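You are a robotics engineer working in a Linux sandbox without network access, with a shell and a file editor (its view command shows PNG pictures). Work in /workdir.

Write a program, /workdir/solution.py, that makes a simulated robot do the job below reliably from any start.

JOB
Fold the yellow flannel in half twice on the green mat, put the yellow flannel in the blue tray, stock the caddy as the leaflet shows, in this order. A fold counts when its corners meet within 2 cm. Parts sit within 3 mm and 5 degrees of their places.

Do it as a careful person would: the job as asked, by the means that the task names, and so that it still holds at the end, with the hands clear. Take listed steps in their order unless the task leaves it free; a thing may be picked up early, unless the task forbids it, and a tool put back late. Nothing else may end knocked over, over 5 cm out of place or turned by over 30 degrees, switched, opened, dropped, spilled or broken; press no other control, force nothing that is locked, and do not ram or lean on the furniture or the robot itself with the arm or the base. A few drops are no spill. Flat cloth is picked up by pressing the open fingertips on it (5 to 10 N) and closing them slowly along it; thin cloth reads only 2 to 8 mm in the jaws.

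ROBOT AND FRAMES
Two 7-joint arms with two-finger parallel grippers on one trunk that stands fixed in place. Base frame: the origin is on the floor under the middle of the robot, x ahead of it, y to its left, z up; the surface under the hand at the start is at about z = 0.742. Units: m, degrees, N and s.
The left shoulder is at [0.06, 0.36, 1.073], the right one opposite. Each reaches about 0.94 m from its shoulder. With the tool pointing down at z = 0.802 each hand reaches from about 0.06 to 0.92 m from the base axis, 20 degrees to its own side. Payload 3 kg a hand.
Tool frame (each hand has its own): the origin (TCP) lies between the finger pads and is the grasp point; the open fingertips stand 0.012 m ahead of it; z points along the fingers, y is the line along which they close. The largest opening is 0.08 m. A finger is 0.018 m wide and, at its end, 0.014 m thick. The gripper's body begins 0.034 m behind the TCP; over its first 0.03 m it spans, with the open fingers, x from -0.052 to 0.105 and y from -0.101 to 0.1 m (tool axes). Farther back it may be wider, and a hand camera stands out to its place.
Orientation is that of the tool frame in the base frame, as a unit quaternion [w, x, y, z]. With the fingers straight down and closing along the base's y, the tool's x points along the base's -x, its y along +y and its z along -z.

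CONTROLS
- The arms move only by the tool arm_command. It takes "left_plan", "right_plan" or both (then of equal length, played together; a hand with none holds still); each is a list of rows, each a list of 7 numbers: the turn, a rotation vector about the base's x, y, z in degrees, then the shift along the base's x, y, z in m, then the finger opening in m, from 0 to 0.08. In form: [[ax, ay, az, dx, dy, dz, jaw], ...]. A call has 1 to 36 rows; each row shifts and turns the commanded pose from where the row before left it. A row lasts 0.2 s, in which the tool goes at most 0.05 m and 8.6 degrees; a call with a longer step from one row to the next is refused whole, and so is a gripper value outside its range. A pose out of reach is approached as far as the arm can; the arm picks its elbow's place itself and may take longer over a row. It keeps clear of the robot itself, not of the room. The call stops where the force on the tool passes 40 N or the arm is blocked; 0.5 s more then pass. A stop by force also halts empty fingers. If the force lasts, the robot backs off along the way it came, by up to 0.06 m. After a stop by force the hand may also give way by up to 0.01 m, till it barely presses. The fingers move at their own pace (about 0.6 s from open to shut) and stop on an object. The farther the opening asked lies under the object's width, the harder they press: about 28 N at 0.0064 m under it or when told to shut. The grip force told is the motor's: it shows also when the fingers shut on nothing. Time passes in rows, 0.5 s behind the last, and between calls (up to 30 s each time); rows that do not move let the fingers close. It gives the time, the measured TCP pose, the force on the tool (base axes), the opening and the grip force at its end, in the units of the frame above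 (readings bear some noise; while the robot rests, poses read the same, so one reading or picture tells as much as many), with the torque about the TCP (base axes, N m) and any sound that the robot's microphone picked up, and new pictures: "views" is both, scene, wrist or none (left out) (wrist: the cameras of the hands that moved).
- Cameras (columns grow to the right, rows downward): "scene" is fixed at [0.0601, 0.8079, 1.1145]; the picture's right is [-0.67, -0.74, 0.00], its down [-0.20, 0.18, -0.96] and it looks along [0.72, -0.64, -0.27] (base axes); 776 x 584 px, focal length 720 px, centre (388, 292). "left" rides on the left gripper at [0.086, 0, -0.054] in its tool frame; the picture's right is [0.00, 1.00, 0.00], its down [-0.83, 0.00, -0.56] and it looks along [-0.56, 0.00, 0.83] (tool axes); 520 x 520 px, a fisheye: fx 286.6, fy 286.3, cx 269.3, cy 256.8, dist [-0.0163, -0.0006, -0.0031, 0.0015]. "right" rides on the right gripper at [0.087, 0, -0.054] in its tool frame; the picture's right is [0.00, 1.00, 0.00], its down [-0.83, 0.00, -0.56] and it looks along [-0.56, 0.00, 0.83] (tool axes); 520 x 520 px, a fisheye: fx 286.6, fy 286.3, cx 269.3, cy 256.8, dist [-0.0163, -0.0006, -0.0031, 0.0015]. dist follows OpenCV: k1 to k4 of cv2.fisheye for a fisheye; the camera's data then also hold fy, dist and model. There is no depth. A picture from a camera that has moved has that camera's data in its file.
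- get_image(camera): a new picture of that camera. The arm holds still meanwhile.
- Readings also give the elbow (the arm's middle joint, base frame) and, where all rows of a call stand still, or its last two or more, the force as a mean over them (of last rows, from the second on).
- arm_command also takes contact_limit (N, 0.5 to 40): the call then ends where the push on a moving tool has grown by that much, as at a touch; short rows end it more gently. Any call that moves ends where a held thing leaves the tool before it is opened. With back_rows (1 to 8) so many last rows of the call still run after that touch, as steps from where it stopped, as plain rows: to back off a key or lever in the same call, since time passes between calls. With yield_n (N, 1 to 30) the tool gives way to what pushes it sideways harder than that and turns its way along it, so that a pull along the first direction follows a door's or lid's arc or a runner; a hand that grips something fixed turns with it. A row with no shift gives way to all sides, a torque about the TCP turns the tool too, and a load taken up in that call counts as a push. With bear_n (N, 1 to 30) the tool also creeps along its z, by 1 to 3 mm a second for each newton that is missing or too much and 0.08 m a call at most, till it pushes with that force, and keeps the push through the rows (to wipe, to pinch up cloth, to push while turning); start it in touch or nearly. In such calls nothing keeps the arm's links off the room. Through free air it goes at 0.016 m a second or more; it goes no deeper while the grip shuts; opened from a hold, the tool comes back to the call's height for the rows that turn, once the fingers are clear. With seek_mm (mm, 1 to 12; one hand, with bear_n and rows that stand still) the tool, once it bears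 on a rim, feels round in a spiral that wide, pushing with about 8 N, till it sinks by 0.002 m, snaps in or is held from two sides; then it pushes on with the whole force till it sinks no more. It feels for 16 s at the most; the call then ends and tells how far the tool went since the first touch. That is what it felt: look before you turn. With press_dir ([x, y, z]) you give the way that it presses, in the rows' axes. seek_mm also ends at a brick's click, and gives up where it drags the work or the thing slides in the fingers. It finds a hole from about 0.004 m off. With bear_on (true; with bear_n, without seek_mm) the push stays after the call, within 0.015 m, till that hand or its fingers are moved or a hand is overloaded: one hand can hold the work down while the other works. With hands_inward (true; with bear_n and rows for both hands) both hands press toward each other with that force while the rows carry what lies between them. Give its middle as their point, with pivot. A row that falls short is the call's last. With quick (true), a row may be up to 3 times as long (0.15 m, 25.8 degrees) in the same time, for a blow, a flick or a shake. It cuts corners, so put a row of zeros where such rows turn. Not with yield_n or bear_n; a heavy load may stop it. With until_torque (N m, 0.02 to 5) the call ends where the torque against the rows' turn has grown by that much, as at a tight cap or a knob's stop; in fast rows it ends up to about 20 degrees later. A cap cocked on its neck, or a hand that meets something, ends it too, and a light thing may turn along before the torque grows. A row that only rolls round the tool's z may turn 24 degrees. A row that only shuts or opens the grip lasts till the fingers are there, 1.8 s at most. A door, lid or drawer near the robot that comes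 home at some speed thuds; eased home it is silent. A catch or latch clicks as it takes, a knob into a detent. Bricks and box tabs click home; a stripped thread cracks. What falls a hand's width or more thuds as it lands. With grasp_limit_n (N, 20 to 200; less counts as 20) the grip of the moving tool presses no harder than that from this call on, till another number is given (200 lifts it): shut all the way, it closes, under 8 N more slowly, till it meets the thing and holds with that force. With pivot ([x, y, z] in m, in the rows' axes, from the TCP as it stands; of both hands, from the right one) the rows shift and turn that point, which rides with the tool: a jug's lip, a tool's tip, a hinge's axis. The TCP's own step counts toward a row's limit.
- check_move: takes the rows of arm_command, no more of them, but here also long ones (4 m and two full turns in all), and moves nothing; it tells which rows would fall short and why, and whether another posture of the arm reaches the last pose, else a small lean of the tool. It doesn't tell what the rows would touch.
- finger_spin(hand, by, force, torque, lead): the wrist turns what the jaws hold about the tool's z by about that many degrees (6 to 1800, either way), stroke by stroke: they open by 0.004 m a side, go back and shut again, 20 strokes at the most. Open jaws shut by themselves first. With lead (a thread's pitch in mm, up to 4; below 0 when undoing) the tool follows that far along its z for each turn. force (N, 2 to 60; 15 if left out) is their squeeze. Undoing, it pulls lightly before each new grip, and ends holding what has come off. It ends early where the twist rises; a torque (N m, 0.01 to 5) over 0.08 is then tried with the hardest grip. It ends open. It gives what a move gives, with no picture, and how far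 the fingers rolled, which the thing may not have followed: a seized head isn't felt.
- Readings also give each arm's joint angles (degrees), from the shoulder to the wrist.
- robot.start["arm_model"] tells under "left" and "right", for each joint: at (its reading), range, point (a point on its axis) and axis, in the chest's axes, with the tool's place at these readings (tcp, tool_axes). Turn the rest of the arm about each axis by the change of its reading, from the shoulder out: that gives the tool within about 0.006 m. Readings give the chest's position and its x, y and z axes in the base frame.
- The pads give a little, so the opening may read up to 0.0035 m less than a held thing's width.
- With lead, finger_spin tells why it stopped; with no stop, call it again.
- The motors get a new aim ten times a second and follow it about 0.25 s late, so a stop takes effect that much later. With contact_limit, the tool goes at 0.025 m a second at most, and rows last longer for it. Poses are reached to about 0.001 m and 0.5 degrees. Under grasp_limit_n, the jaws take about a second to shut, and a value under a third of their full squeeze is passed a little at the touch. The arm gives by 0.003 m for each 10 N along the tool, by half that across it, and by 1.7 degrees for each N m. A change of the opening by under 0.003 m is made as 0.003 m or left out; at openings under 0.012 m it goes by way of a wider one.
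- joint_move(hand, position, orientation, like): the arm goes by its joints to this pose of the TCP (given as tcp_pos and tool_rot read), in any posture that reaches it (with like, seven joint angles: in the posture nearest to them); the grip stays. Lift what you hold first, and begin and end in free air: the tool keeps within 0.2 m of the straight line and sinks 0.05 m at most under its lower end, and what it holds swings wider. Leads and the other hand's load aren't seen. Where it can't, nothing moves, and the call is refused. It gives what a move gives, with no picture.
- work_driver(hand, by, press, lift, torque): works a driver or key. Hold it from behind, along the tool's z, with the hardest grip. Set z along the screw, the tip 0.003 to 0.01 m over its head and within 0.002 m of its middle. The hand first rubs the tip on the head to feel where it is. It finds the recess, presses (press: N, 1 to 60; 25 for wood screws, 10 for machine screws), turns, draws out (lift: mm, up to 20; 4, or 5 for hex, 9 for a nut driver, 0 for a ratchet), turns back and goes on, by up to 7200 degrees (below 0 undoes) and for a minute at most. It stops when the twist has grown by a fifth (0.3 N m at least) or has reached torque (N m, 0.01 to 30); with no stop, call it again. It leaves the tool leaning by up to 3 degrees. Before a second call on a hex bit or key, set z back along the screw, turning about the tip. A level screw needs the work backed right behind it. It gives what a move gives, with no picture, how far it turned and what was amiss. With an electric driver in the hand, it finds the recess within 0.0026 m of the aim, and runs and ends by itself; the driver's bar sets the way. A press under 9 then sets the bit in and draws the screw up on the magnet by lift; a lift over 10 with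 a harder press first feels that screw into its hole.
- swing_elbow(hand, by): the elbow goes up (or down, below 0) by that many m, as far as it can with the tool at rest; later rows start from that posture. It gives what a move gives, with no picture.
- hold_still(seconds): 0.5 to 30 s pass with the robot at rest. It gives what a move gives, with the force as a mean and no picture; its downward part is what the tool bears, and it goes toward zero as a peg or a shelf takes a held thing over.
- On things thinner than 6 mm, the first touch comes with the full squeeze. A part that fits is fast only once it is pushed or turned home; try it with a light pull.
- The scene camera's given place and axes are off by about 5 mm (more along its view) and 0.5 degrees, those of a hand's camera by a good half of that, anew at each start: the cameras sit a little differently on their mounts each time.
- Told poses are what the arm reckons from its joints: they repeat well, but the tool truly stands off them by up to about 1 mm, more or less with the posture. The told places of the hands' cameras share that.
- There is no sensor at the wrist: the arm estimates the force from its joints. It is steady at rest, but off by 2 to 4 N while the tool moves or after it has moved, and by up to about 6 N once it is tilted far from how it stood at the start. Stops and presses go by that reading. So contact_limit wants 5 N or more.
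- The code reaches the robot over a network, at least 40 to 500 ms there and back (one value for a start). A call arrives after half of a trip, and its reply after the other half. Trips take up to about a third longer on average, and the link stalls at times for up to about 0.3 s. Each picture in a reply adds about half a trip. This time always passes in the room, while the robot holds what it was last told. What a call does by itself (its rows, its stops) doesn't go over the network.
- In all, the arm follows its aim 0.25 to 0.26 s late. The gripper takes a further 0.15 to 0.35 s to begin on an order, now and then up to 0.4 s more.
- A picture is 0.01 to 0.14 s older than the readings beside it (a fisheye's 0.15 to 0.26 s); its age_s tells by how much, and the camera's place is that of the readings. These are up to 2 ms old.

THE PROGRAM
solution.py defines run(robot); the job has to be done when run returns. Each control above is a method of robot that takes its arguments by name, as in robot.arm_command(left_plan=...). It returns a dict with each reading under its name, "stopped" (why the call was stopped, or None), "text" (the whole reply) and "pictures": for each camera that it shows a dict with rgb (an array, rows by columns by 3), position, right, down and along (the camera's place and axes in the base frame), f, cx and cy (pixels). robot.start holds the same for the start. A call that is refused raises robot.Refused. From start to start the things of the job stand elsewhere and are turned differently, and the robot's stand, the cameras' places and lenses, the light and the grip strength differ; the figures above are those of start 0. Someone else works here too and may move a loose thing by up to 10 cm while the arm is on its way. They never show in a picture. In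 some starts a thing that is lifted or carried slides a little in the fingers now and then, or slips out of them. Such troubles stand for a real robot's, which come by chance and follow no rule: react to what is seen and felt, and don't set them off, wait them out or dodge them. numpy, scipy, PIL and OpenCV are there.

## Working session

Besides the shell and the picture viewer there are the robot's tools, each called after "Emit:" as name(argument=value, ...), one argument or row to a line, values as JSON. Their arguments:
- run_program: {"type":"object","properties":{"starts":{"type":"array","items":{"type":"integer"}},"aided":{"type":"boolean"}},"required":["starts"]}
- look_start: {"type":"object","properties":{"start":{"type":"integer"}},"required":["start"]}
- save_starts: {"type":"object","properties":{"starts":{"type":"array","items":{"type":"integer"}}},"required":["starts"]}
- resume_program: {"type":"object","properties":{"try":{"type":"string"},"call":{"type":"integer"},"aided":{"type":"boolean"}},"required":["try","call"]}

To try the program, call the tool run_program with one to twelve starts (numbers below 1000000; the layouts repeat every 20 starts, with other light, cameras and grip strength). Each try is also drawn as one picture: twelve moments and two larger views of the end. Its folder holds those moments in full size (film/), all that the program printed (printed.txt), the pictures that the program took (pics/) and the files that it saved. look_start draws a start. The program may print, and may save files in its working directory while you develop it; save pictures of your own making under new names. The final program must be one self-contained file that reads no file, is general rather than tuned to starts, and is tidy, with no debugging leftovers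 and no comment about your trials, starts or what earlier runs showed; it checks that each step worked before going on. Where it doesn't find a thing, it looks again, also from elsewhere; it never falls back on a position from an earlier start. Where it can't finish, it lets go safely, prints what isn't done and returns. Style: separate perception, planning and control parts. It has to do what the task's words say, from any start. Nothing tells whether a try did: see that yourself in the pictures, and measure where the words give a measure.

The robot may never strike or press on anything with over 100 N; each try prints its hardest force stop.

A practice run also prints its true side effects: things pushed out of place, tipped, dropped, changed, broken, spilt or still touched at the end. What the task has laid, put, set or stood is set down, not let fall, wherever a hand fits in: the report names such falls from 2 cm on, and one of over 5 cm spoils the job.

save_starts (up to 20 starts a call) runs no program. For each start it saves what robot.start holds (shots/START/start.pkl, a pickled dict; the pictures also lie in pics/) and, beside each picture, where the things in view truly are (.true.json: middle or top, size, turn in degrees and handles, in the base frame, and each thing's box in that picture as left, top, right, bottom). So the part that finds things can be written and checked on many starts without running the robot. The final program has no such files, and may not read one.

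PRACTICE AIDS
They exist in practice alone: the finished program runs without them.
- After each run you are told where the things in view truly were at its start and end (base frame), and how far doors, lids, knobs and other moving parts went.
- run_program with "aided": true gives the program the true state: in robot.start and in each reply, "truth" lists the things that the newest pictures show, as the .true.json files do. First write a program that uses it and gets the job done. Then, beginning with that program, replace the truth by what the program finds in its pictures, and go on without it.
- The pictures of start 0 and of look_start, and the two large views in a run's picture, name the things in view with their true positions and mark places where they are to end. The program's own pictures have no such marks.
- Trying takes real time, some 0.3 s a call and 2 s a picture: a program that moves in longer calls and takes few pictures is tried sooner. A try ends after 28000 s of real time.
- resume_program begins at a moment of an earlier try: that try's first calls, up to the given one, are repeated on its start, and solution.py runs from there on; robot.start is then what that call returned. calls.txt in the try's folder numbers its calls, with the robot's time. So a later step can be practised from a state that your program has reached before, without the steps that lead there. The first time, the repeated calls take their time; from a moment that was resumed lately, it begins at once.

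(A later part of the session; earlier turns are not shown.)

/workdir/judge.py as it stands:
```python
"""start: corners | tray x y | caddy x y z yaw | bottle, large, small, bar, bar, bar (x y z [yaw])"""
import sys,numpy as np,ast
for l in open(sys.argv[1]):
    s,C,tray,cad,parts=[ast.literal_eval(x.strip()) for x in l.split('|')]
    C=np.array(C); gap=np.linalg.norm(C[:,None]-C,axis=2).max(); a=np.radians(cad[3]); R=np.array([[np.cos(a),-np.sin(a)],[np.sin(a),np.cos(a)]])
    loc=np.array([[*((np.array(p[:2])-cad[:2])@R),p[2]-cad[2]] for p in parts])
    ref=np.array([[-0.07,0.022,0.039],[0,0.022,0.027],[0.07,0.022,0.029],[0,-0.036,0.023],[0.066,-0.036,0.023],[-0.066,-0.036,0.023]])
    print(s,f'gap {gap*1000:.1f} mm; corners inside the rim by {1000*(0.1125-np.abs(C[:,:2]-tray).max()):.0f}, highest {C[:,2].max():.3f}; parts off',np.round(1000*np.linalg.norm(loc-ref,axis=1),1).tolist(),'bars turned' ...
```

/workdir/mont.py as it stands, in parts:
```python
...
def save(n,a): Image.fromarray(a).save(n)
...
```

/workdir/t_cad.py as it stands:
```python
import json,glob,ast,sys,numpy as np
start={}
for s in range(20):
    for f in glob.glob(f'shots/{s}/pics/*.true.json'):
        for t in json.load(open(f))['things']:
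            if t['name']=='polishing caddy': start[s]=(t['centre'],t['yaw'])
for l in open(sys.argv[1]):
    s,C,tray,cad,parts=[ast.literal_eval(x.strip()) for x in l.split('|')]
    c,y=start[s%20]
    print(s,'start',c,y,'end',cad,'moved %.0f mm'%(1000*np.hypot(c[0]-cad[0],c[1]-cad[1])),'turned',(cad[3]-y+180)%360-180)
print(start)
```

Emit:
run_program(
  starts=[240,241,242,243,244,245,246,247,248,249,250,251],
  aided=false,
)

```text
start 240: the program ran to its end; ended at 618 s after 339 calls; force stops 0; side effects: none; picture: runs/073_start240/film.png
truly, at the start (base frame, m): yellow flannel middle [0.716, -0.055, 0.763], its own corners [[0.7, 0.06, 0.743], [0.766, -0.032, 0.745], [0.678, -0.168, 0.743], [0.727, -0.04, 0.784]], 20% lying open; tray top [0.728, -0.36, 0.744], turned -90.0 degrees; polishing caddy middle [0.847, 0.211, 0.758], turned 90.0 degrees; polish bottle middle [0.674, 0.305, 0.783], turned -44.0 degrees; large felt bob middle [0.567, 0.486, 0.771], turned -173.0 degrees; small felt bob middle [0.701, 0.447, 0.773], turned -116.0 degrees; compound bar middle [0.614, 0.239, 0.767], turned 113.0 degrees; compound bar middle [0.631, 0.386, 0.767], turned 55.0 degrees; compound bar middle [0.752, 0.365, 0.767], turned 10.0 degrees
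truly, at the end (base frame, m): yellow flannel middle [0.743, -0.356, 0.75], its own corners [[0.698, -0.259, 0.748], [0.701, -0.26, 0.746], [0.693, -0.266, 0.756], [0.693, -0.262, 0.748]], 25% lying open; green mat top [0.758, -0.02, 0.742], turned -90.0 degrees; tray top [0.728, -0.36, 0.744], turned -90.0 degrees; polishing caddy middle [0.803, 0.218, 0.758], turned 90.0 degrees; polish bottle middle [0.781, 0.15, 0.798], turned -74.0 degrees; large felt bob middle [0.781, 0.219, 0.785], turned 117.0 degrees; small felt bob middle [0.78, 0.289, 0.785], turned -106.0 degrees; compound bar middle [0.839, 0.218, 0.781], turned 90.0 degrees; compound bar middle [0.838, 0.285, 0.78], turned 90.0 degrees; compound bar middle [0.839, 0.152, 0.782], turned 90.0 degrees; blue tray middle [0.728, -0.36, 0.755], turned -90.0 degrees
The flannel lies folded in the tray and the caddy is stocked.

start 241: the program ran to its end; ended at 548 s after 304 calls; force stops 1, the hardest at 40 N; side effects: none; picture: runs/073_start241/film.png
truly, at the start (base frame, m): yellow flannel middle [0.737, -0.068, 0.761], its own corners [[0.763, 0.04, 0.743], [0.795, -0.071, 0.743], [0.637, -0.129, 0.745], [0.743, -0.106, 0.778]], 22% lying open; green mat top [0.758, -0.07, 0.742], turned -90.0 degrees; tray top [0.728, -0.41, 0.744], turned -90.0 degrees; polishing caddy middle [0.856, 0.32, 0.756], turned -123.0 degrees; polish bottle middle [0.579, 0.296, 0.783], turned -93.0 degrees; large felt bob middle [0.609, 0.374, 0.771], turned 51.0 degrees; small felt bob middle [0.713, 0.341, 0.773], turned -143.0 degrees; compound bar middle [0.681, 0.428, 0.767], turned -44.0 degrees; compound bar middle [0.585, 0.437, 0.767], turned -4.0 degrees; compound bar middle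 [0.612, 0.193, 0.767], turned -172.0 degrees; blue tray middle [0.728, -0.41, 0.755], turned -90.0 degrees
truly, at the end (base frame, m): yellow flannel middle [0.739, -0.402, 0.749], its own corners [[0.687, -0.308, 0.746], [0.688, -0.315, 0.752], [0.683, -0.31, 0.75], [0.682, -0.31, 0.747]], 25% lying open; green mat top [0.758, -0.07, 0.742], turned -90.0 degrees; tray top [0.728, -0.41, 0.744], turned -90.0 degrees; polishing caddy middle [0.855, 0.32, 0.756], turned -123.0 degrees; polish bottle middle [0.912, 0.367, 0.795], turned -86.0 degrees; large felt bob middle [0.874, 0.308, 0.783], turned 38.0 degrees; small felt bob middle [0.836, 0.25, 0.785], turned -146.0 degrees; compound bar middle [0.825, 0.34, 0.779], turned -123.0 degrees; compound bar middle [0.789, 0.285, 0.779], turned -123.0 degrees; compound bar middle [0.86, 0.396, 0.779], turned -122.0 degrees; blue tray middle [0.728, -0.41, 0.755], turned -90.0 degrees
The flannel lies folded in the tray and the caddy is stocked.

start 242: the program ran to its end; ended at 603 s after 380 calls; force stops 1, the hardest at 40 N; side effects: none; picture: runs/073_start242/film.png
truly, at the start (base frame, m): yellow flannel middle [0.753, -0.175, 0.76], its own corners [[0.768, -0.07, 0.743], [0.799, -0.175, 0.743], [0.661, -0.214, 0.743], [0.739, -0.17, 0.786]], 22% lying open; green mat top [0.758, -0.12, 0.742], turned -90.0 degrees; tray top [0.728, -0.46, 0.744], turned -90.0 degrees; polishing caddy middle [0.839, 0.197, 0.756], turned 87.0 degrees; polish bottle middle [0.731, 0.328, 0.783], turned -99.0 degrees; large felt bob middle [0.713, 0.168, 0.771], turned 60.0 degrees; small felt bob middle [0.732, 0.258, 0.773], turned -14.0 degrees; compound bar middle [0.579, 0.157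, 0.767], turned 73.0 degrees; compound bar middle [0.674, 0.448, 0.767], turned 170.0 degrees; compound bar middle [0.624, 0.243, 0.767], turned 163.0 degrees; blue tray middle [0.728, -0.46, 0.755], turned -90.0 degrees
truly, at the end (base frame, m): yellow flannel middle [0.739, -0.461, 0.75], its own corners [[0.686, -0.369, 0.746], [0.688, -0.377, 0.75], [0.679, -0.37, 0.748], [0.679, -0.37, 0.746]], 25% lying open; green mat top [0.758, -0.12, 0.742], turned -90.0 degrees; tray top [0.728, -0.46, 0.744], turned -90.0 degrees; polishing caddy middle [0.829, 0.174, 0.757], turned 60.0 degrees; polish bottle middle [0.775, 0.125, 0.797], turned -88.0 degrees; large felt bob middle [0.811, 0.186, 0.784], turned 90.0 degrees; small felt bob middle [0.846, 0.246, 0.785], turned -73.0 degrees; compound bar middle [0.86, 0.157, 0.781], turned 60.0 degrees; compound bar middle [0.893, 0.214, 0.78], turned -120.0 degrees; compound bar middle [0.827, 0.099, 0.781], turned 60.0 degrees; blue tray middle [0.728, -0.46, 0.755], turned -90.0 degrees
The flannel lies folded in the tray and the caddy is stocked.

start 243: the program ran to its end; ended at 2072 s after 1089 calls; force stops 6, the hardest at 40 N; side effects: none; picture: runs/073_start243/film.png
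truly, at the start (base frame, m): yellow flannel middle [0.774, -0.187, 0.764], its own corners [[0.724, -0.105, 0.743], [0.807, -0.16, 0.743], [0.736, -0.298, 0.748], [0.801, -0.217, 0.789]], 19% lying open; green mat top [0.758, -0.22, 0.742], turned -90.0 degrees; tray top [0.728, -0.56, 0.744], turned -90.0 degrees; polishing caddy middle [0.876, 0.14, 0.756], turned 16.0 degrees; polish bottle middle [0.796, -0.055, 0.785], turned 86.0 degrees; large felt bob middle [0.587, 0.169, 0.771], turned -169.0 degrees; small felt bob middle [0.643, 0.046, 0.773], turned 98.0 degrees; compound bar middle [0.702, 0.322, 0.767], turned 159.0 degrees; compound bar middle [0.59, 0.096, 0.767], turned -178.0 degrees; compound bar middle [0.705, 0.156, 0.767], turned 56.0 degrees
truly, at the end (base frame, m): yellow flannel middle [0.742, -0.556, 0.751], its own corners [[0.688, -0.467, 0.745], [0.684, -0.477, 0.752], [0.68, -0.468, 0.749], [0.68, -0.469, 0.745]], 25% lying open; green mat top [0.758, -0.22, 0.742], turned -90.0 degrees; tray top [0.728, -0.56, 0.744], turned -90.0 degrees; polishing caddy middle [0.851, 0.148, 0.756], turned 18.0 degrees; polish bottle middle [0.777, 0.146, 0.795], turned 104.0 degrees; large felt bob middle [0.844, 0.169, 0.783], turned -140.0 degrees; small felt bob middle [0.91, 0.191, 0.785], turned 86.0 degrees; compound bar middle [0.862, 0.113, 0.779], turned -162.0 degrees; compound bar middle [0.924, 0.134, 0.779], turned -162.0 degrees; compound bar middle [0.8, 0.093, 0.779], turned -164.0 degrees; blue tray middle [0.728, -0.56, 0.755], turned -90.0 degrees
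The flannel lies folded in the tray and the caddy is stocked.

start 244: the program ran to its end; ended at 648 s after 341 calls; force stops 0; side effects: none; picture: runs/073_start244/film.png
truly, at the start (base frame, m): yellow flannel middle [0.732, -0.138, 0.761], its own corners [[0.688, -0.034, 0.743], [0.77, -0.1, 0.743], [0.679, -0.243, 0.743], [0.811, -0.171, 0.743]], 21% lying open; green mat top [0.758, -0.07, 0.742], turned -90.0 degrees; tray top [0.728, -0.41, 0.744], turned -90.0 degrees; polishing caddy middle [0.858, 0.25, 0.756], turned 39.0 degrees; polish bottle middle [0.585, 0.264, 0.783], turned 79.0 degrees; large felt bob middle [0.681, 0.235, 0.771], turned 175.0 degrees; small felt bob middle [0.818, 0.395, 0.773], turned 4.0 degrees; compound bar middle [0.696, 0.299, 0.767], turned 85.0 degrees; compound bar middle [0.666, 0.35, 0.767], turned -177.0 degrees; compound bar middle [0.57, 0.191, 0.767], turned 31.0 degrees; blue tray middle [0.728, -0.41, 0.755], turned -90.0 degrees
truly, at the end (base frame, m): yellow flannel middle [0.739, -0.399, 0.749], its own corners [[0.687, -0.311, 0.745], [0.686, -0.312, 0.753], [0.687, -0.303, 0.757], [0.684, -0.311, 0.747]], 26% lying open; green mat top [0.758, -0.07, 0.742], turned -90.0 degrees; tray top [0.728, -0.41, 0.744], turned -90.0 degrees; polishing caddy middle [0.834, 0.252, 0.757], turned 66.0 degrees; polish bottle middle [0.785, 0.197, 0.797], turned 125.0 degrees; large felt bob middle [0.814, 0.26, 0.784], turned 161.0 degrees; small felt bob middle [0.842, 0.325, 0.785], turned 50.0 degrees; compound bar middle [0.866, 0.238, 0.78], turned 66.0 degrees; compound bar middle [0.893, 0.298, 0.78], turned -114.0 degrees; compound bar middle [0.84, 0.176, 0.781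], turned 66.0 degrees; blue tray middle [0.728, -0.41, 0.755], turned -90.0 degrees
The flannel lies folded in the tray and the caddy is stocked.

start 245: the program ran to its end; ended at 566 s after 325 calls; force stops 0; side effects: none; picture: runs/073_start245/film.png
truly, at the start (base frame, m): yellow flannel middle [0.768, -0.149, 0.762], its own corners [[0.803, -0.043, 0.743], [0.824, -0.162, 0.743], [0.669, -0.216, 0.743], [0.761, -0.183, 0.783]], 24% lying open; green mat top [0.758, -0.12, 0.742], turned -90.0 degrees; tray top [0.728, -0.46, 0.744], turned -90.0 degrees; polishing caddy middle [0.815, 0.106, 0.758], turned -121.0 degrees; polish bottle middle [0.667, 0.193, 0.783], turned -28.0 degrees; large felt bob middle [0.683, 0.304, 0.771], turned -78.0 degrees; small felt bob middle [0.566, 0.4, 0.773], turned -152.0 degrees; compound bar middle [0.734, 0.403, 0.767], turned -173.0 degrees; compound bar middle [0.575, 0.253, 0.767], turned 65.0 degrees; compound bar middle [0.602, 0.14, 0.767], turned 20.0 degrees; blue tray middle [0.728, -0.46, 0.755], turned -90.0 degrees
truly, at the end (base frame, m): yellow flannel middle [0.739, -0.453, 0.75], its own corners [[0.69, -0.359, 0.745], [0.684, -0.369, 0.752], [0.683, -0.364, 0.75], [0.683, -0.359, 0.748]], 26% lying open; green mat top [0.758, -0.12, 0.742], turned -90.0 degrees; tray top [0.728, -0.46, 0.744], turned -90.0 degrees; polishing caddy middle [0.815, 0.106, 0.758], turned -121.0 degrees; polish bottle middle [0.869, 0.156, 0.796], turned -29.0 degrees; large felt bob middle [0.833, 0.096, 0.785], turned -169.0 degrees; small felt bob middle [0.798, 0.036, 0.788], turned -173.0 degrees; compound bar middle [0.783, 0.125, 0.781], turned -121.0 degrees; compound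 bar middle [0.75, 0.068, 0.782], turned 60.0 degrees; compound bar middle [0.818, 0.182, 0.78], turned 59.0 degrees; blue tray middle [0.728, -0.46, 0.755], turned -90.0 degrees
The flannel lies folded in the tray and the caddy is stocked.

start 246: the program ran to its end; ended at 591 s after 336 calls; force stops 2, the hardest at 40 N; side effects: none; picture: runs/073_start246/film.png
truly, at the start (base frame, m): yellow flannel middle [0.763, 0.037, 0.759], its own corners [[0.737, 0.154, 0.743], [0.808, 0.077, 0.743], [0.722, -0.068, 0.743], [0.803, 0.034, 0.751]], 21% lying open; green mat top [0.758, 0.08, 0.742], turned -90.0 degrees; tray top [0.728, -0.26, 0.744], turned -90.0 degrees; polishing caddy middle [0.863, 0.469, 0.756], turned -61.0 degrees; polish bottle middle [0.674, 0.347, 0.783], turned -98.0 degrees; large felt bob middle [0.665, 0.49, 0.771], turned 175.0 degrees; small felt bob middle [0.654, 0.575, 0.773], turned -39.0 degrees; compound bar middle [0.667, 0.411, 0.767], turned 46.0 degrees; compound bar middle [0.576, 0.382, 0.767], turned -2.0 degrees; compound bar middle [0.593, 0.453, 0.767], turned -92.0 degrees
truly, at the end (base frame, m): yellow flannel middle [0.734, -0.241, 0.748], its own corners [[0.692, -0.153, 0.76], [0.69, -0.153, 0.769], [0.688, -0.151, 0.769], [0.683, -0.153, 0.761]], 26% lying open; green mat top [0.758, 0.08, 0.742], turned -90.0 degrees; tray top [0.728, -0.26, 0.744], turned -90.0 degrees; polishing caddy middle [0.862, 0.468, 0.756], turned -61.0 degrees; polish bottle middle [0.847, 0.541, 0.795], turned -79.0 degrees; large felt bob middle [0.881, 0.479, 0.783], turned -103.0 degrees; small felt bob middle [0.915, 0.418, 0.785], turned -39.0 degrees; compound bar middle [0.831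, 0.45, 0.779], turned 120.0 degrees; compound bar middle [0.863, 0.393, 0.779], turned -61.0 degrees; compound bar middle [0.798, 0.508, 0.779], turned -60.0 degrees; blue tray middle [0.728, -0.26, 0.755], turned -90.0 degrees
The flannel lies folded in the tray and the caddy is stocked.

start 247: the program ran to its end; ended at 879 s after 485 calls; force stops 1, the hardest at 40 N; side effects: none; picture: runs/073_start247/film.png
truly, at the start (base frame, m): yellow flannel middle [0.751, -0.152, 0.761], its own corners [[0.78, -0.047, 0.743], [0.808, -0.158, 0.743], [0.64, -0.211, 0.744], [0.755, -0.174, 0.782]], 24% lying open; green mat top [0.808, -0.12, 0.742], turned -90.0 degrees; tray top [0.778, -0.46, 0.744], turned -90.0 degrees; polishing caddy middle [0.823, 0.229, 0.756], turned -77.0 degrees; polish bottle middle [0.628, 0.389, 0.783], turned -106.0 degrees; large felt bob middle [0.646, 0.148, 0.771], turned 20.0 degrees; small felt bob middle [0.944, 0.242, 0.773], turned 164.0 degrees; compound bar middle [0.711, 0.234, 0.767], turned -72.0 degrees; compound bar middle [0.801, 0.442, 0.767], turned -80.0 degrees; compound bar middle [0.625, 0.231, 0.767], turned 88.0 degrees
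truly, at the end (base frame, m): yellow flannel middle [0.788, -0.445, 0.749], its own corners [[0.732, -0.357, 0.75], [0.738, -0.354, 0.752], [0.734, -0.355, 0.756], [0.731, -0.357, 0.751]], 26% lying open; green mat top [0.808, -0.12, 0.742], turned -90.0 degrees; tray top [0.778, -0.46, 0.744], turned -90.0 degrees; polishing caddy middle [0.823, 0.229, 0.756], turned -77.0 degrees; polish bottle middle [0.829, 0.302, 0.795], turned -133.0 degrees; large felt bob middle [0.844, 0.234, 0.783], turned 14.0 degrees; small felt bob middle [0.859, 0.166, 0.785], turned 58.0 degrees; compound bar middle [0.788, 0.22, 0.779], turned -78.0 degrees; compound bar middle [0.802, 0.156, 0.779], turned -77.0 degrees; compound bar middle [0.773, 0.285, 0.779], turned 103.0 degrees; blue tray middle [0.778, -0.46, 0.755], turned -90.0 degrees
The flannel lies folded in the tray and the caddy is stocked.

start 248: the program ran to its end; ended at 741 s after 447 calls; force stops 0; side effects: none; picture: runs/073_start248/film.png
truly, at the start (base frame, m): yellow flannel middle [0.698, -0.112, 0.764], its own corners [[0.664, 0.002, 0.743], [0.737, -0.081, 0.743], [0.678, -0.24, 0.743], [0.741, -0.109, 0.76]], 19% lying open; green mat top [0.758, -0.07, 0.742], turned -90.0 degrees; tray top [0.728, -0.41, 0.744], turned -90.0 degrees; polishing caddy middle [0.823, 0.24, 0.757], turned -69.0 degrees; polish bottle middle [0.662, 0.379, 0.783], turned 35.0 degrees; large felt bob middle [0.571, 0.222, 0.771], turned -71.0 degrees; small felt bob middle [0.582, 0.37, 0.773], turned -115.0 degrees; compound bar middle [0.9, 0.422, 0.767], turned -39.0 degrees; compound bar middle [0.689, 0.268, 0.767], turned -12.0 degrees; compound bar middle [0.66, 0.199,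 0.767], turned -171.0 degrees; blue tray middle [0.728, -0.41, 0.755], turned -90.0 degrees
truly, at the end (base frame, m): yellow flannel middle [0.736, -0.399, 0.749], its own corners [[0.705, -0.304, 0.756], [0.695, -0.303, 0.759], [0.695, -0.303, 0.76], [0.694, -0.307, 0.761]], 25% lying open; green mat top [0.758, -0.07, 0.742], turned -90.0 degrees; tray top [0.728, -0.41, 0.744], turned -90.0 degrees; polishing caddy middle [0.823, 0.24, 0.757], turned -69.0 degrees; polish bottle middle [0.819, 0.313, 0.795], turned 16.0 degrees; large felt bob middle [0.843, 0.248, 0.784], turned -71.0 degrees; small felt bob middle [0.868, 0.182, 0.787], turned -124.0 degrees; compound bar middle [0.79, 0.228, 0.781], turned -69.0 degrees; compound bar middle [0.812, 0.166, 0.781], turned -69.0 degrees; compound bar middle [0.767, 0.289, 0.78], turned -70.0 degrees; blue tray middle [0.728, -0.41, 0.755], turned -90.0 degrees
The flannel lies folded in the tray and the caddy is stocked.

start 249: the program ran to its end; ended at 822 s after 429 calls; force stops 1, the hardest at 40 N; side effects: none; picture: runs/073_start249/film.png
truly, at the start (base frame, m): yellow flannel middle [0.804, -0.111, 0.761], its own corners [[0.767, -0.013, 0.743], [0.846, -0.083, 0.748], [0.761, -0.23, 0.743], [0.828, -0.108, 0.769]], 22% lying open; green mat top [0.758, -0.12, 0.742], turned -90.0 degrees; tray top [0.728, -0.46, 0.744], turned -90.0 degrees; polishing caddy middle [0.865, 0.307, 0.756], turned 137.0 degrees; polish bottle middle [0.698, 0.15, 0.783], turned -174.0 degrees; large felt bob middle [0.644, 0.367, 0.771], turned -99.0 degrees; small felt bob middle [0.592, 0.27, 0.773], turned -1.0 degrees; compound bar middle [0.631, 0.188, 0.767], turned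 -30.0 degrees; compound bar middle [0.692, 0.265, 0.767], turned -49.0 degrees; compound bar middle [0.569, 0.176, 0.767], turned -173.0 degrees; blue tray middle [0.728, -0.46, 0.755], turned -90.0 degrees
truly, at the end (base frame, m): yellow flannel middle [0.737, -0.452, 0.748], its own corners [[0.689, -0.359, 0.745], [0.68, -0.362, 0.745], [0.683, -0.36, 0.745], [0.684, -0.366, 0.759]], 26% lying open; green mat top [0.758, -0.12, 0.742], turned -90.0 degrees; tray top [0.728, -0.46, 0.744], turned -90.0 degrees; polishing caddy middle [0.856, 0.306, 0.756], turned 120.0 degrees; polish bottle middle [0.873, 0.234, 0.795], turned -94.0 degrees; large felt bob middle [0.838, 0.295, 0.783], turned -29.0 degrees; small felt bob middle [0.803, 0.356, 0.785], turned 39.0 degrees; compound bar middle [0.887, 0.324, 0.779], turned -60.0 degrees; compound bar middle [0.854, 0.382, 0.779], turned -57.0 degrees; compound bar middle [0.921, 0.268, 0.779], turned -60.0 degrees; blue tray middle [0.728, -0.46, 0.755], turned -90.0 degrees
The flannel lies folded in the tray and the caddy is stocked.

start 250: the program ran to its end; ended at 955 s after 551 calls; force stops 1, the hardest at 40 N; side effects: none; picture: runs/073_start250/film.png
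truly, at the start (base frame, m): yellow flannel middle [0.809, -0.165, 0.759], its own corners [[0.791, -0.049, 0.743], [0.863, -0.125, 0.743], [0.768, -0.283, 0.743], [0.779, -0.192, 0.782]], 26% lying open; green mat top [0.758, -0.12, 0.742], turned -90.0 degrees; tray top [0.728, -0.46, 0.744], turned -90.0 degrees; polishing caddy middle [0.81, 0.317, 0.756], turned 110.0 degrees; polish bottle middle [0.765, 0.164, 0.783], turned -71.0 degrees; large felt bob middle [0.643, 0.415, 0.771], turned 8.0 degrees; small felt bob middle [0.667, 0.209, 0.773], turned 162.0 degrees; compound bar middle [0.565, 0.288, 0.767], turned -24.0 degrees; compound bar middle [0.668, 0.324, 0.767], turned -33.0 degrees; compound bar middle [0.696, 0.155, 0.767], turned -161.0 degrees
truly, at the end (base frame, m): yellow flannel middle [0.736, -0.445, 0.75], its own corners [[0.689, -0.352, 0.766], [0.69, -0.357, 0.746], [0.695, -0.358, 0.767], [0.684, -0.355, 0.762]], 26% lying open; green mat top [0.758, -0.12, 0.742], turned -90.0 degrees; tray top [0.728, -0.46, 0.744], turned -90.0 degrees; polishing caddy middle [0.81, 0.316, 0.756], turned 110.0 degrees; polish bottle middle [0.813, 0.243, 0.795], turned -117.0 degrees; large felt bob middle [0.788, 0.309, 0.783], turned -22.0 degrees; small felt bob middle [0.766, 0.375, 0.785], turned -168.0 degrees; compound bar middle [0.843, 0.328, 0.779], turned -70.0 degrees; compound bar middle [0.82, 0.39, 0.779], turned -70.0 degrees; compound bar middle [0.867, 0.268, 0.779], turned -70.0 degrees; blue tray middle [0.728, -0.46, 0.755], turned -90.0 degrees
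The flannel lies folded in the tray and the caddy is stocked.

start 251: the program ran to its end; ended at 656 s after 388 calls; force stops 1, the hardest at 40 N; side effects: none; picture: runs/073_start251/film.png
truly, at the start (base frame, m): yellow flannel middle [0.675, -0.085, 0.761], its own corners [[0.689, 0.032, 0.743], [0.724, -0.076, 0.743], [0.583, -0.177, 0.743], [0.752, -0.163, 0.746]], 25% lying open; green mat top [0.758, -0.02, 0.742], turned -90.0 degrees; tray top [0.728, -0.36, 0.744], turned -90.0 degrees; polishing caddy middle [0.85, 0.25, 0.757], turned 141.0 degrees; polish bottle middle [0.804, 0.459, 0.783], turned -7.0 degrees; large felt bob middle [0.688, 0.419, 0.771], turned -12.0 degrees; small felt bob middle [0.75, 0.416, 0.773], turned 16.0 degrees; compound bar middle [0.591, 0.369, 0.767], turned 132.0 degrees; compound bar middle [0.592, 0.442, 0.767], turned 162.0 degrees; compound bar middle [0.615, 0.287, 0.767], turned 97.0 degrees; blue tray middle [0.728, -0.36, 0.755], turned -90.0 degrees
truly, at the end (base frame, m): yellow flannel middle [0.737, -0.347, 0.75], its own corners [[0.703, -0.253, 0.757], [0.693, -0.259, 0.759], [0.697, -0.253, 0.765], [0.697, -0.253, 0.763]], 25% lying open; green mat top [0.758, -0.02, 0.742], turned -90.0 degrees; tray top [0.728, -0.36, 0.744], turned -90.0 degrees; polishing caddy middle [0.839, 0.249, 0.757], turned 123.0 degrees; polish bottle middle [0.858, 0.179, 0.797], turned -22.0 degrees; large felt bob middle [0.821, 0.237, 0.784], turned 51.0 degrees; small felt bob middle [0.783, 0.296, 0.786], turned 59.0 degrees; compound bar middle [0.869, 0.268, 0.781], turned 123.0 degrees; compound bar middle [0.834, 0.324, 0.78], turned 126.0 degrees; compound bar middle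 [0.906, 0.214, 0.781], turned 123.0 degrees; blue tray middle [0.728, -0.36, 0.755], turned -90.0 degrees
The flannel lies folded in the tray and the caddy is stocked.
```

```bash
cd /workdir; cat > v/073.txt <<'E'
240|[[0.698,-0.259,0.748],[0.701,-0.26,0.746],[0.693,-0.266,0.756],[0.693,-0.262,0.748]]|[0.728,-0.36]|[0.803,0.218,0.758,90]|[[0.781,0.15,0.798],[0.781,0.219,0.785],[0.78,0.289,0.785],[0.839,0.218,0.781,90],[0.838,0.285,0.78,90],[0.839,0.152,0.782,90]]
241|[[0.687,-0.308,0.746],[0.688,-0.315,0.752],[0.683,-0.31,0.75],[0.682,-0.31,0.747]]|[0.728,-0.41]|[0.855,0.32,0.756,-123]|[[0.912,0.367,0.795],[0.874,0.308,0.783],[0.836,0.25,0.785],[0.825,0.34,0.779,-123],[0.789,0.285,0.779,-123],[0.86,0.396,0.779,-122]]
242|[[0.686,-0.369,0.746],[0.688,-0.377,0.75],[0.679,-0.37,0.748],[0.679,-0.37,0.746]]|[0.728,-0.46]|[0.829,0.174,0.757,60]|[[0.775,0.125,0.797],[0.811,0.186,0.784],[0.846,0.246,0.785],[0.86,0.157,0.781,60],[0.893,0.214,0.78,-120],[0.827,0.099,0.781,60]]
243|[[0.688,-0.467,0.745],[0.684,-0.477,0.752],[0.68,-0.468,0.749],[0.68,-0.469,0.745]]|[0.728,-0.56]|[0.851,0.148,0.756,18]|[[0.777,0.146,0.795],[0.844,0.169,0.783],[0.91,0.191,0.785],[0.862,0.113,0.779,-162],[0.924,0.134,0.779,-162],[0.8,0.093,0.779,-164]]
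244|[[0.687,-0.311,0.745],[0.686,-0.312,0.753],[0.687,-0.303,0.757],[0.684,-0.311,0.747]]|[0.728,-0.41]|[0.834,0.252,0.757,66]|[[0.785,0.197,0.797],[0.814,0.26,0.784],[0.842,0.325,0.785],[0.866,0.238,0.78,66],[0.893,0.298,0.78,-114],[0.84,0.176,0.781,66]]
245|[[0.69,-0.359,0.745],[0.684,-0.369,0.752],[0.683,-0.364,0.75],[0.683,-0.359,0.748]]|[0.728,-0.46]|[0.815,0.106,0.758,-121]|[[0.869,0.156,0.796],[0.833,0.096,0.785],[0.798,0.036,0.788],[0.783,0.125,0.781,-121],[0.75,0.068,0.782,60],[0.818,0.182,0.78,59]]
246|[[0.692,-0.153,0.76],[0.69,-0.153,0.769],[0.688,-0.151,0.769],[0.683,-0.153,0.761]]|[0.728,-0.26]|[0.862,0.468,0.756,-61]|[[0.847,0.541,0.795],[0.881,0.479,0.783],[0.915,0.418,0.785],[0.831,0.45,0.779,120],[0.863,0.393,0.779,-61],[0.798,0.508,0.779,-60]]
247|[[0.732,-0.357,0.75],[0.738,-0.354,0.752],[0.734,-0.355,0.756],[0.731,-0.357,0.751]]|[0.778,-0.46]|[0.823,0.229,0.756,-77]|[[0.829,0.302,0.795],[0.844,0.234,0.783],[0.859,0.166,0.785],[0.788,0.22,0.779,-78],[0.802,0.156,0.779,-77],[0.773,0.285,0.779,103]]
248|[[0.705,-0.304,0.756],[0.695,-0.303,0.759],[0.695,-0.303,0.76],[0.694,-0.307,0.761]]|[0.728,-0.41]|[0.823,0.24,0.757,-69]|[[0.819,0.313,0.795],[0.843,0.248,0.784],[0.868,0.182,0.787],[0.79,0.228,0.781,-69],[0.812,0.166,0.781,-69],[0.767,0.289,0.78,-70]]
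249|[[0.689,-0.359,0.745],[0.68,-0.362,0.745],[0.683,-0.36,0.745],[0.684,-0.366,0.759]]|[0.728,-0.46]|[0.856,0.306,0.756,120]|[[0.873,0.234,0.795],[0.838,0.295,0.783],[0.803,0.356,0.785],[0.887,0.324,0.779,-60],[0.854,0.382,0.779,-57],[0.921,0.268,0.779,-60]]
250|[[0.689,-0.352,0.766],[0.69,-0.357,0.746],[0.695,-0.358,0.767],[0.684,-0.355,0.762]]|[0.728,-0.46]|[0.81,0.316,0.756,110]|[[0.813,0.243,0.795],[0.788,0.309,0.783],[0.766,0.375,0.785],[0.843,0.328,0.779,-70],[0.82,0.39,0.779,-70],[0.867,0.268,0.779,-70]]
251|[[0.703,-0.253,0.757],[0.693,-0.259,0.759],[0.697,-0.253,0.765],[0.697,-0.253,0.763]]|[0.728,-0.36]|[0.839,0.249,0.757,123]|[[0.858,0.179,0.797],[0.821,0.237,0.784],[0.783,0.296,0.786],[0.869,0.268,0.781,123],[0.834,0.324,0.78,126],[0.906,0.214,0.781,123]]
E
python3 judge.py v/073.txt; python3 t_cad.py v/073.txt; for s in 240 241 242 243 244 245 246 247 248 249 250 251; do echo -n "$s: "; grep -ciE "left the tool" runs/073_start$s/calls.txt; done; head -5 runs/073_start243/calls.txt | cut -c1-300; ls runs/073_start243
```

```text
240 gap 14.1 mm; corners inside the rim by 12, highest 0.756; parts off [2.2, 1.0, 2.4, 0.0, 1.7, 1.0] bars turned [0, 0, 0]
241 gap 9.3 mm; corners inside the rim by 11, highest 0.752; parts off [0.5, 0.5, 1.0, 0.4, 0.8, 1.3] bars turned [0, 0, 1]
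242 gap 12.1 mm; corners inside the rim by 21, highest 0.750; parts off [1.2, 1.5, 1.5, 1.4, 0.9, 1.0] bars turned [0, 0, 0]
243 gap 12.8 mm; corners inside the rim by 19, highest 0.752; parts off [1.4, 0.2, 0.9, 0.8, 0.9, 0.7] bars turned [0, 0, -2]
244 gap 14.4 mm; corners inside the rim by 6, highest 0.757; parts off [1.1, 1.0, 1.1, 1.1, 0.8, 1.5] bars turned [0, 0, 0]
245 gap 13.6 mm; corners inside the rim by 11, highest 0.752; parts off [1.9, 1.6, 1.7, 1.2, 1.0, 1.3] bars turned [0, 1, 0]
246 gap 10.6 mm; corners inside the rim by 3, highest 0.769; parts off [1.2, 0.4, 0.6, 0.7, 0.5, 0.6] bars turned [1, 0, 1]
247 gap 7.7 mm; corners inside the rim by 6, highest 0.756; parts off [0.3, 0.4, 1.2, 0.9, 1.0, 0.2] bars turned [-1, 0, 0]
248 gap 12.4 mm; corners inside the rim by 6, highest 0.761; parts off [1.2, 0.6, 1.3, 1.5, 1.5, 1.3] bars turned [0, 0, -1]
249 gap 16.4 mm; corners inside the rim by 11, highest 0.759; parts off [1.1, 1.1, 1.1, 0.2, 0.9, 1.4] bars turned [0, 3, 0]
250 gap 21.6 mm; corners inside the rim by 4, highest 0.767; parts off [0.4, 1.4, 1.0, 0.9, 1.3, 1.8] bars turned [0, 0, 0]
251 gap 11.8 mm; corners inside the rim by 6, highest 0.765; parts off [1.4, 0.5, 0.6, 1.2, 0.8, 1.5] bars turned [0, 3, 0]
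240 start [0.847, 0.21, 0.758] 90.0 end [0.803, 0.218, 0.758, 90] moved 45 mm turned 0.0
241 start [0.856, 0.32, 0.756] -123.0 end [0.855, 0.32, 0.756, -123] moved 1 mm turned 0.0
242 start [0.839, 0.196, 0.756] 87.0 end [0.829, 0.174, 0.757, 60] moved 24 mm turned -27.0
243 start [0.876, 0.14, 0.756] 16.0 end [0.851, 0.148, 0.756, 18] moved 26 mm turned 2.0
244 start [0.858, 0.25, 0.756] 39.0 end [0.834, 0.252, 0.757, 66] moved 24 mm turned 27.0
245 start [0.815, 0.106, 0.758] -121.0 end [0.815, 0.106, 0.758, -121] moved 0 mm turned 0.0
246 start [0.863, 0.469, 0.756] -61.0 end [0.862, 0.468, 0.756, -61] moved 1 mm turned 0.0
247 start [0.823, 0.228, 0.756] -77.0 end [0.823, 0.229, 0.756, -77] moved 1 mm turned 0.0
248 start [0.823, 0.24, 0.757] -69.0 end [0.823, 0.24, 0.757, -69] moved 0 mm turned 0.0
249 start [0.865, 0.307, 0.756] 137.0 end [0.856, 0.306, 0.756, 120] moved 9 mm turned -17.0
250 start [0.81, 0.317, 0.756] 110.0 end [0.81, 0.316, 0.756, 110] moved 1 mm turned 0.0
251 start [0.85, 0.25, 0.757] 141.0 end [0.839, 0.249, 0.757, 123] moved 11 mm turned -18.0
{0: ([0.847, 0.21, 0.758], 90.0), 1: ([0.856, 0.32, 0.756], -123.0), 2: ([0.839, 0.196, 0.756], 87.0), 3: ([0.876, 0.14, 0.756], 16.0), 4: ([0.858, 0.25, 0.756], 39.0), 5: ([0.815, 0.106, 0.758], -121.0), 6: ([0.863, 0.469, 0.756], -61.0), 7: ([0.823, 0.228, 0.756], -77.0), 8: ([0.823, 0.24, 0.757], -69.0), 9: ([0.865, 0.307, 0.756], 137.0), 10: ([0.81, 0.317, 0.756], 110.0), 11: ([0.85, 0.25, 0.757], 141.0), 12: ([0.882, 0.484, 0.756], 73.0), 13: ([0.877, 0.317, 0.757], -168.0), 14: ([0.826, 0.248, 0.756], 9.0), 15: ([0.813, 0.183, 0.757], 38.0), 16: ([0.844, 0.282, 0.756], -105.0), 17: ([0.848, 0.315, 0.756], -90.0), 18: ([0.846, 0.4, 0.756], -158.0), 19: ([0.844, 0.327, 0.756], 152.0)}
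240: 0
241: 0
242: 0
243: 0
244: 0
245: 0
246: 0
247: 0
248: 0
249: 0
250: 0
251: 0
1 2.0 s arm_command
2 3.2 s hold_still
3 3.4 s get_image
4 6.4 s arm_command
5 7.6 s hold_still
calls.txt
film
film.png
pics
printed.txt
solution.py
```

View /workdir/runs/073_start250/film.png

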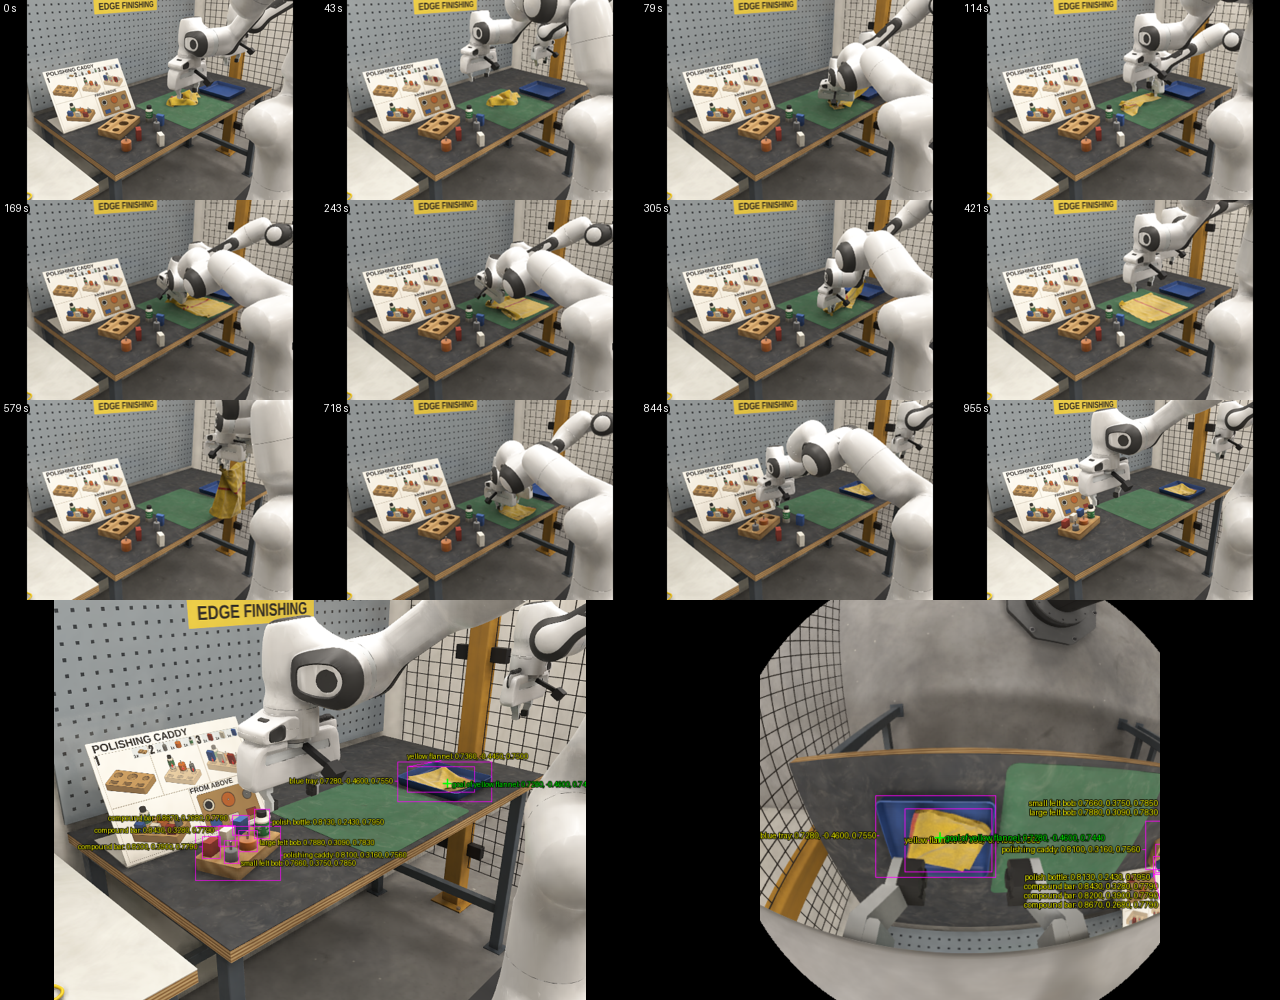

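```bash
cd /workdir; python3 - <<'E'
from PIL import Image,ImageDraw
W=Image.new('RGB',(4*480,3*361))
for k in range(12):
    i=Image.open(f'runs/073_start{240+k}/film.png').crop((54,600,586,1000)).resize((480,361)); ImageDraw.Draw(i).text((4,4),str(240+k),fill='red'); W.paste(i,(480*(k%4),361*(k//4)))
W.save('v/a.png')
E
cmp solution.py runs/073_start251/solution.py && echo same; ls runs/073_start243/pics | wc -l
```

```text
same
300
```

View /workdir/v/a.png

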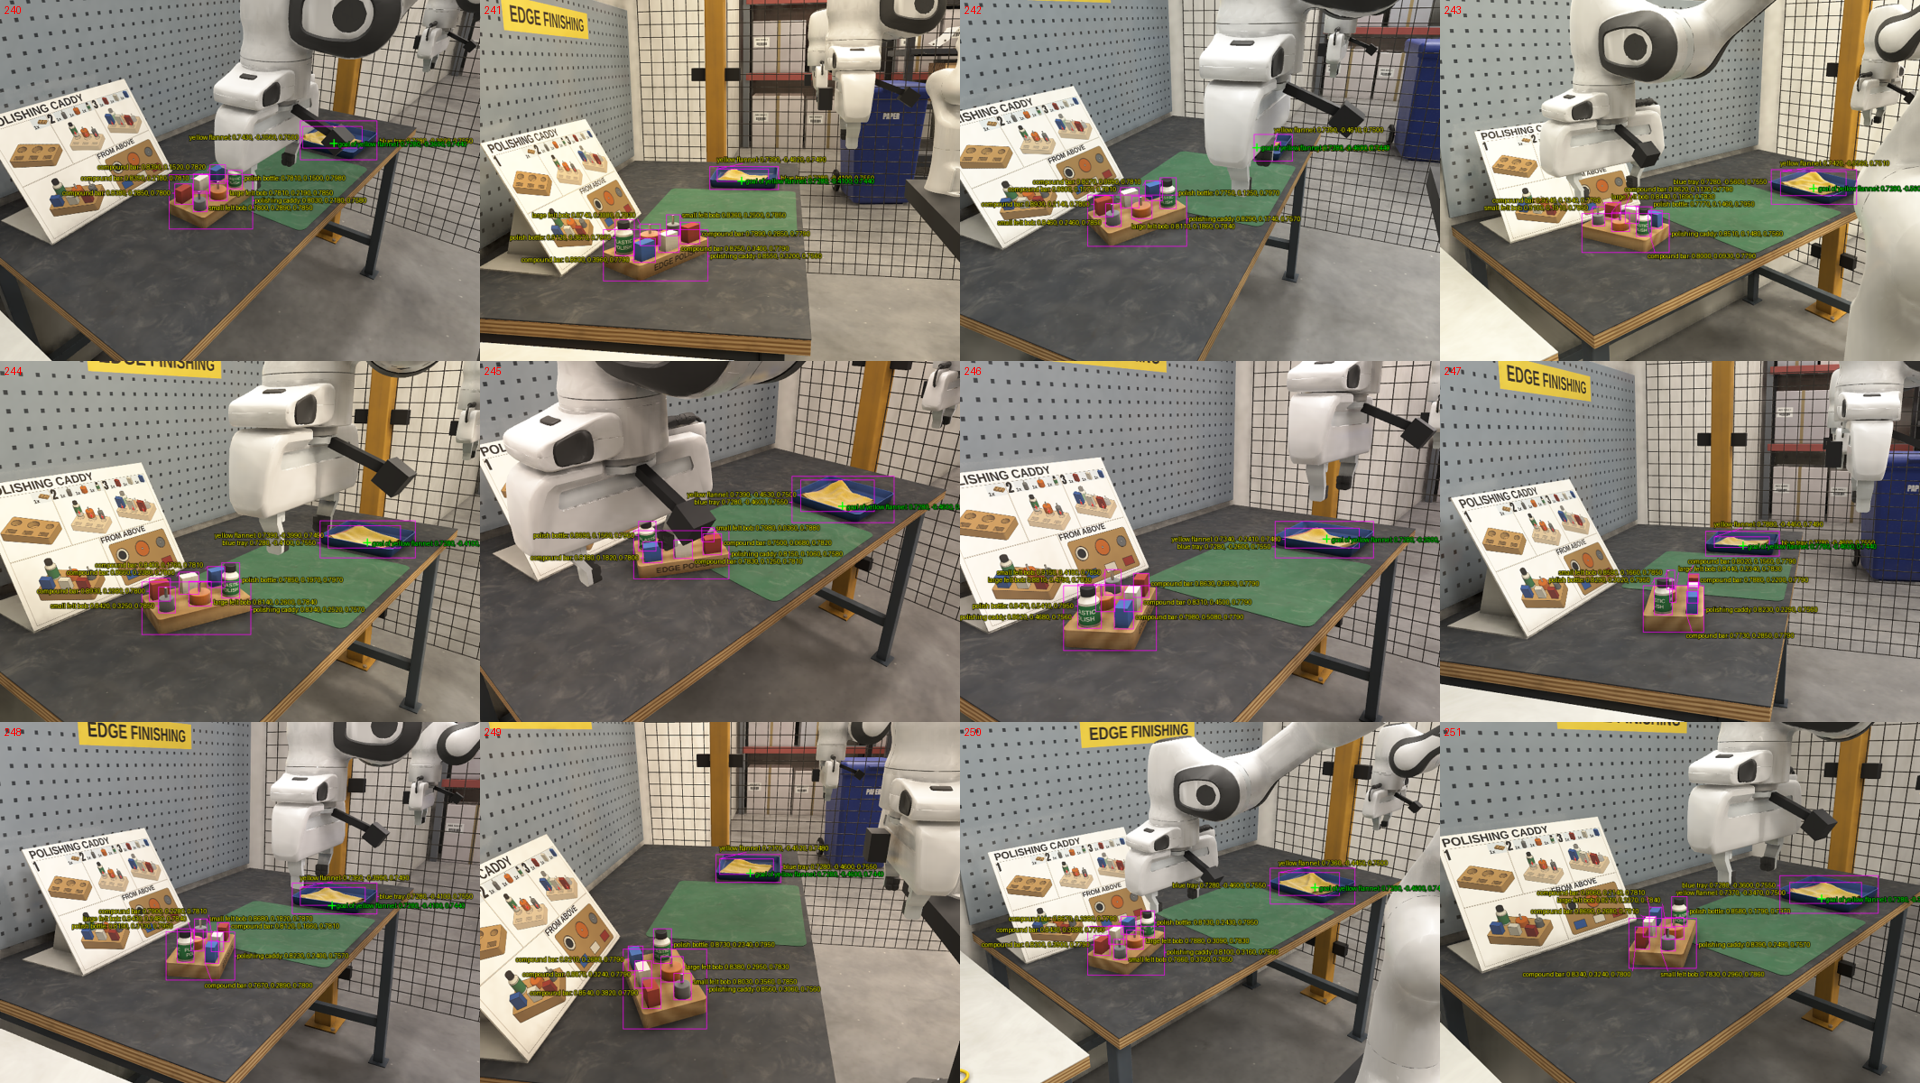

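View /workdir/runs/073_start243/film.png

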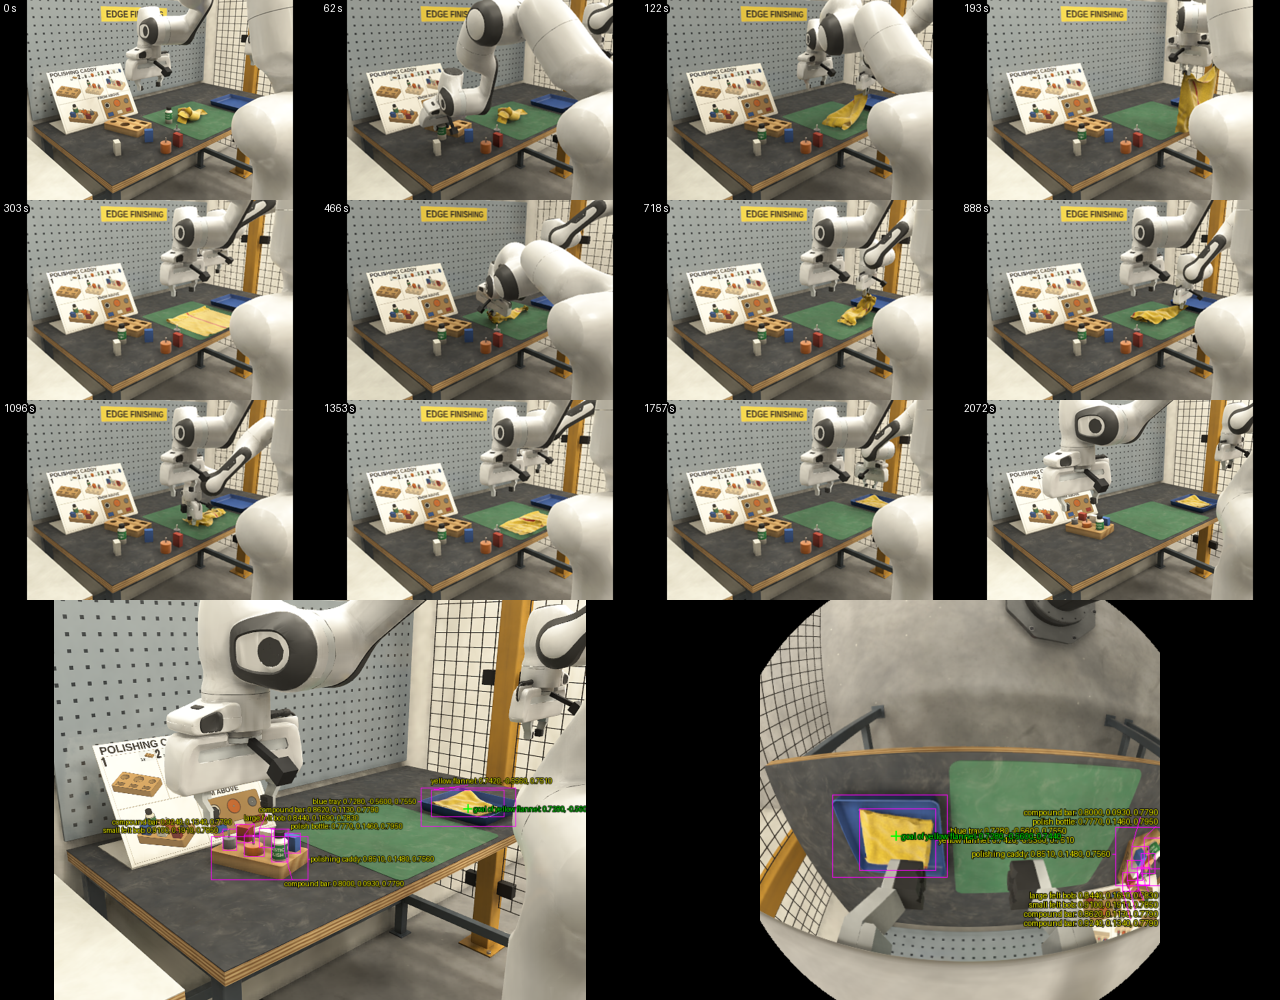

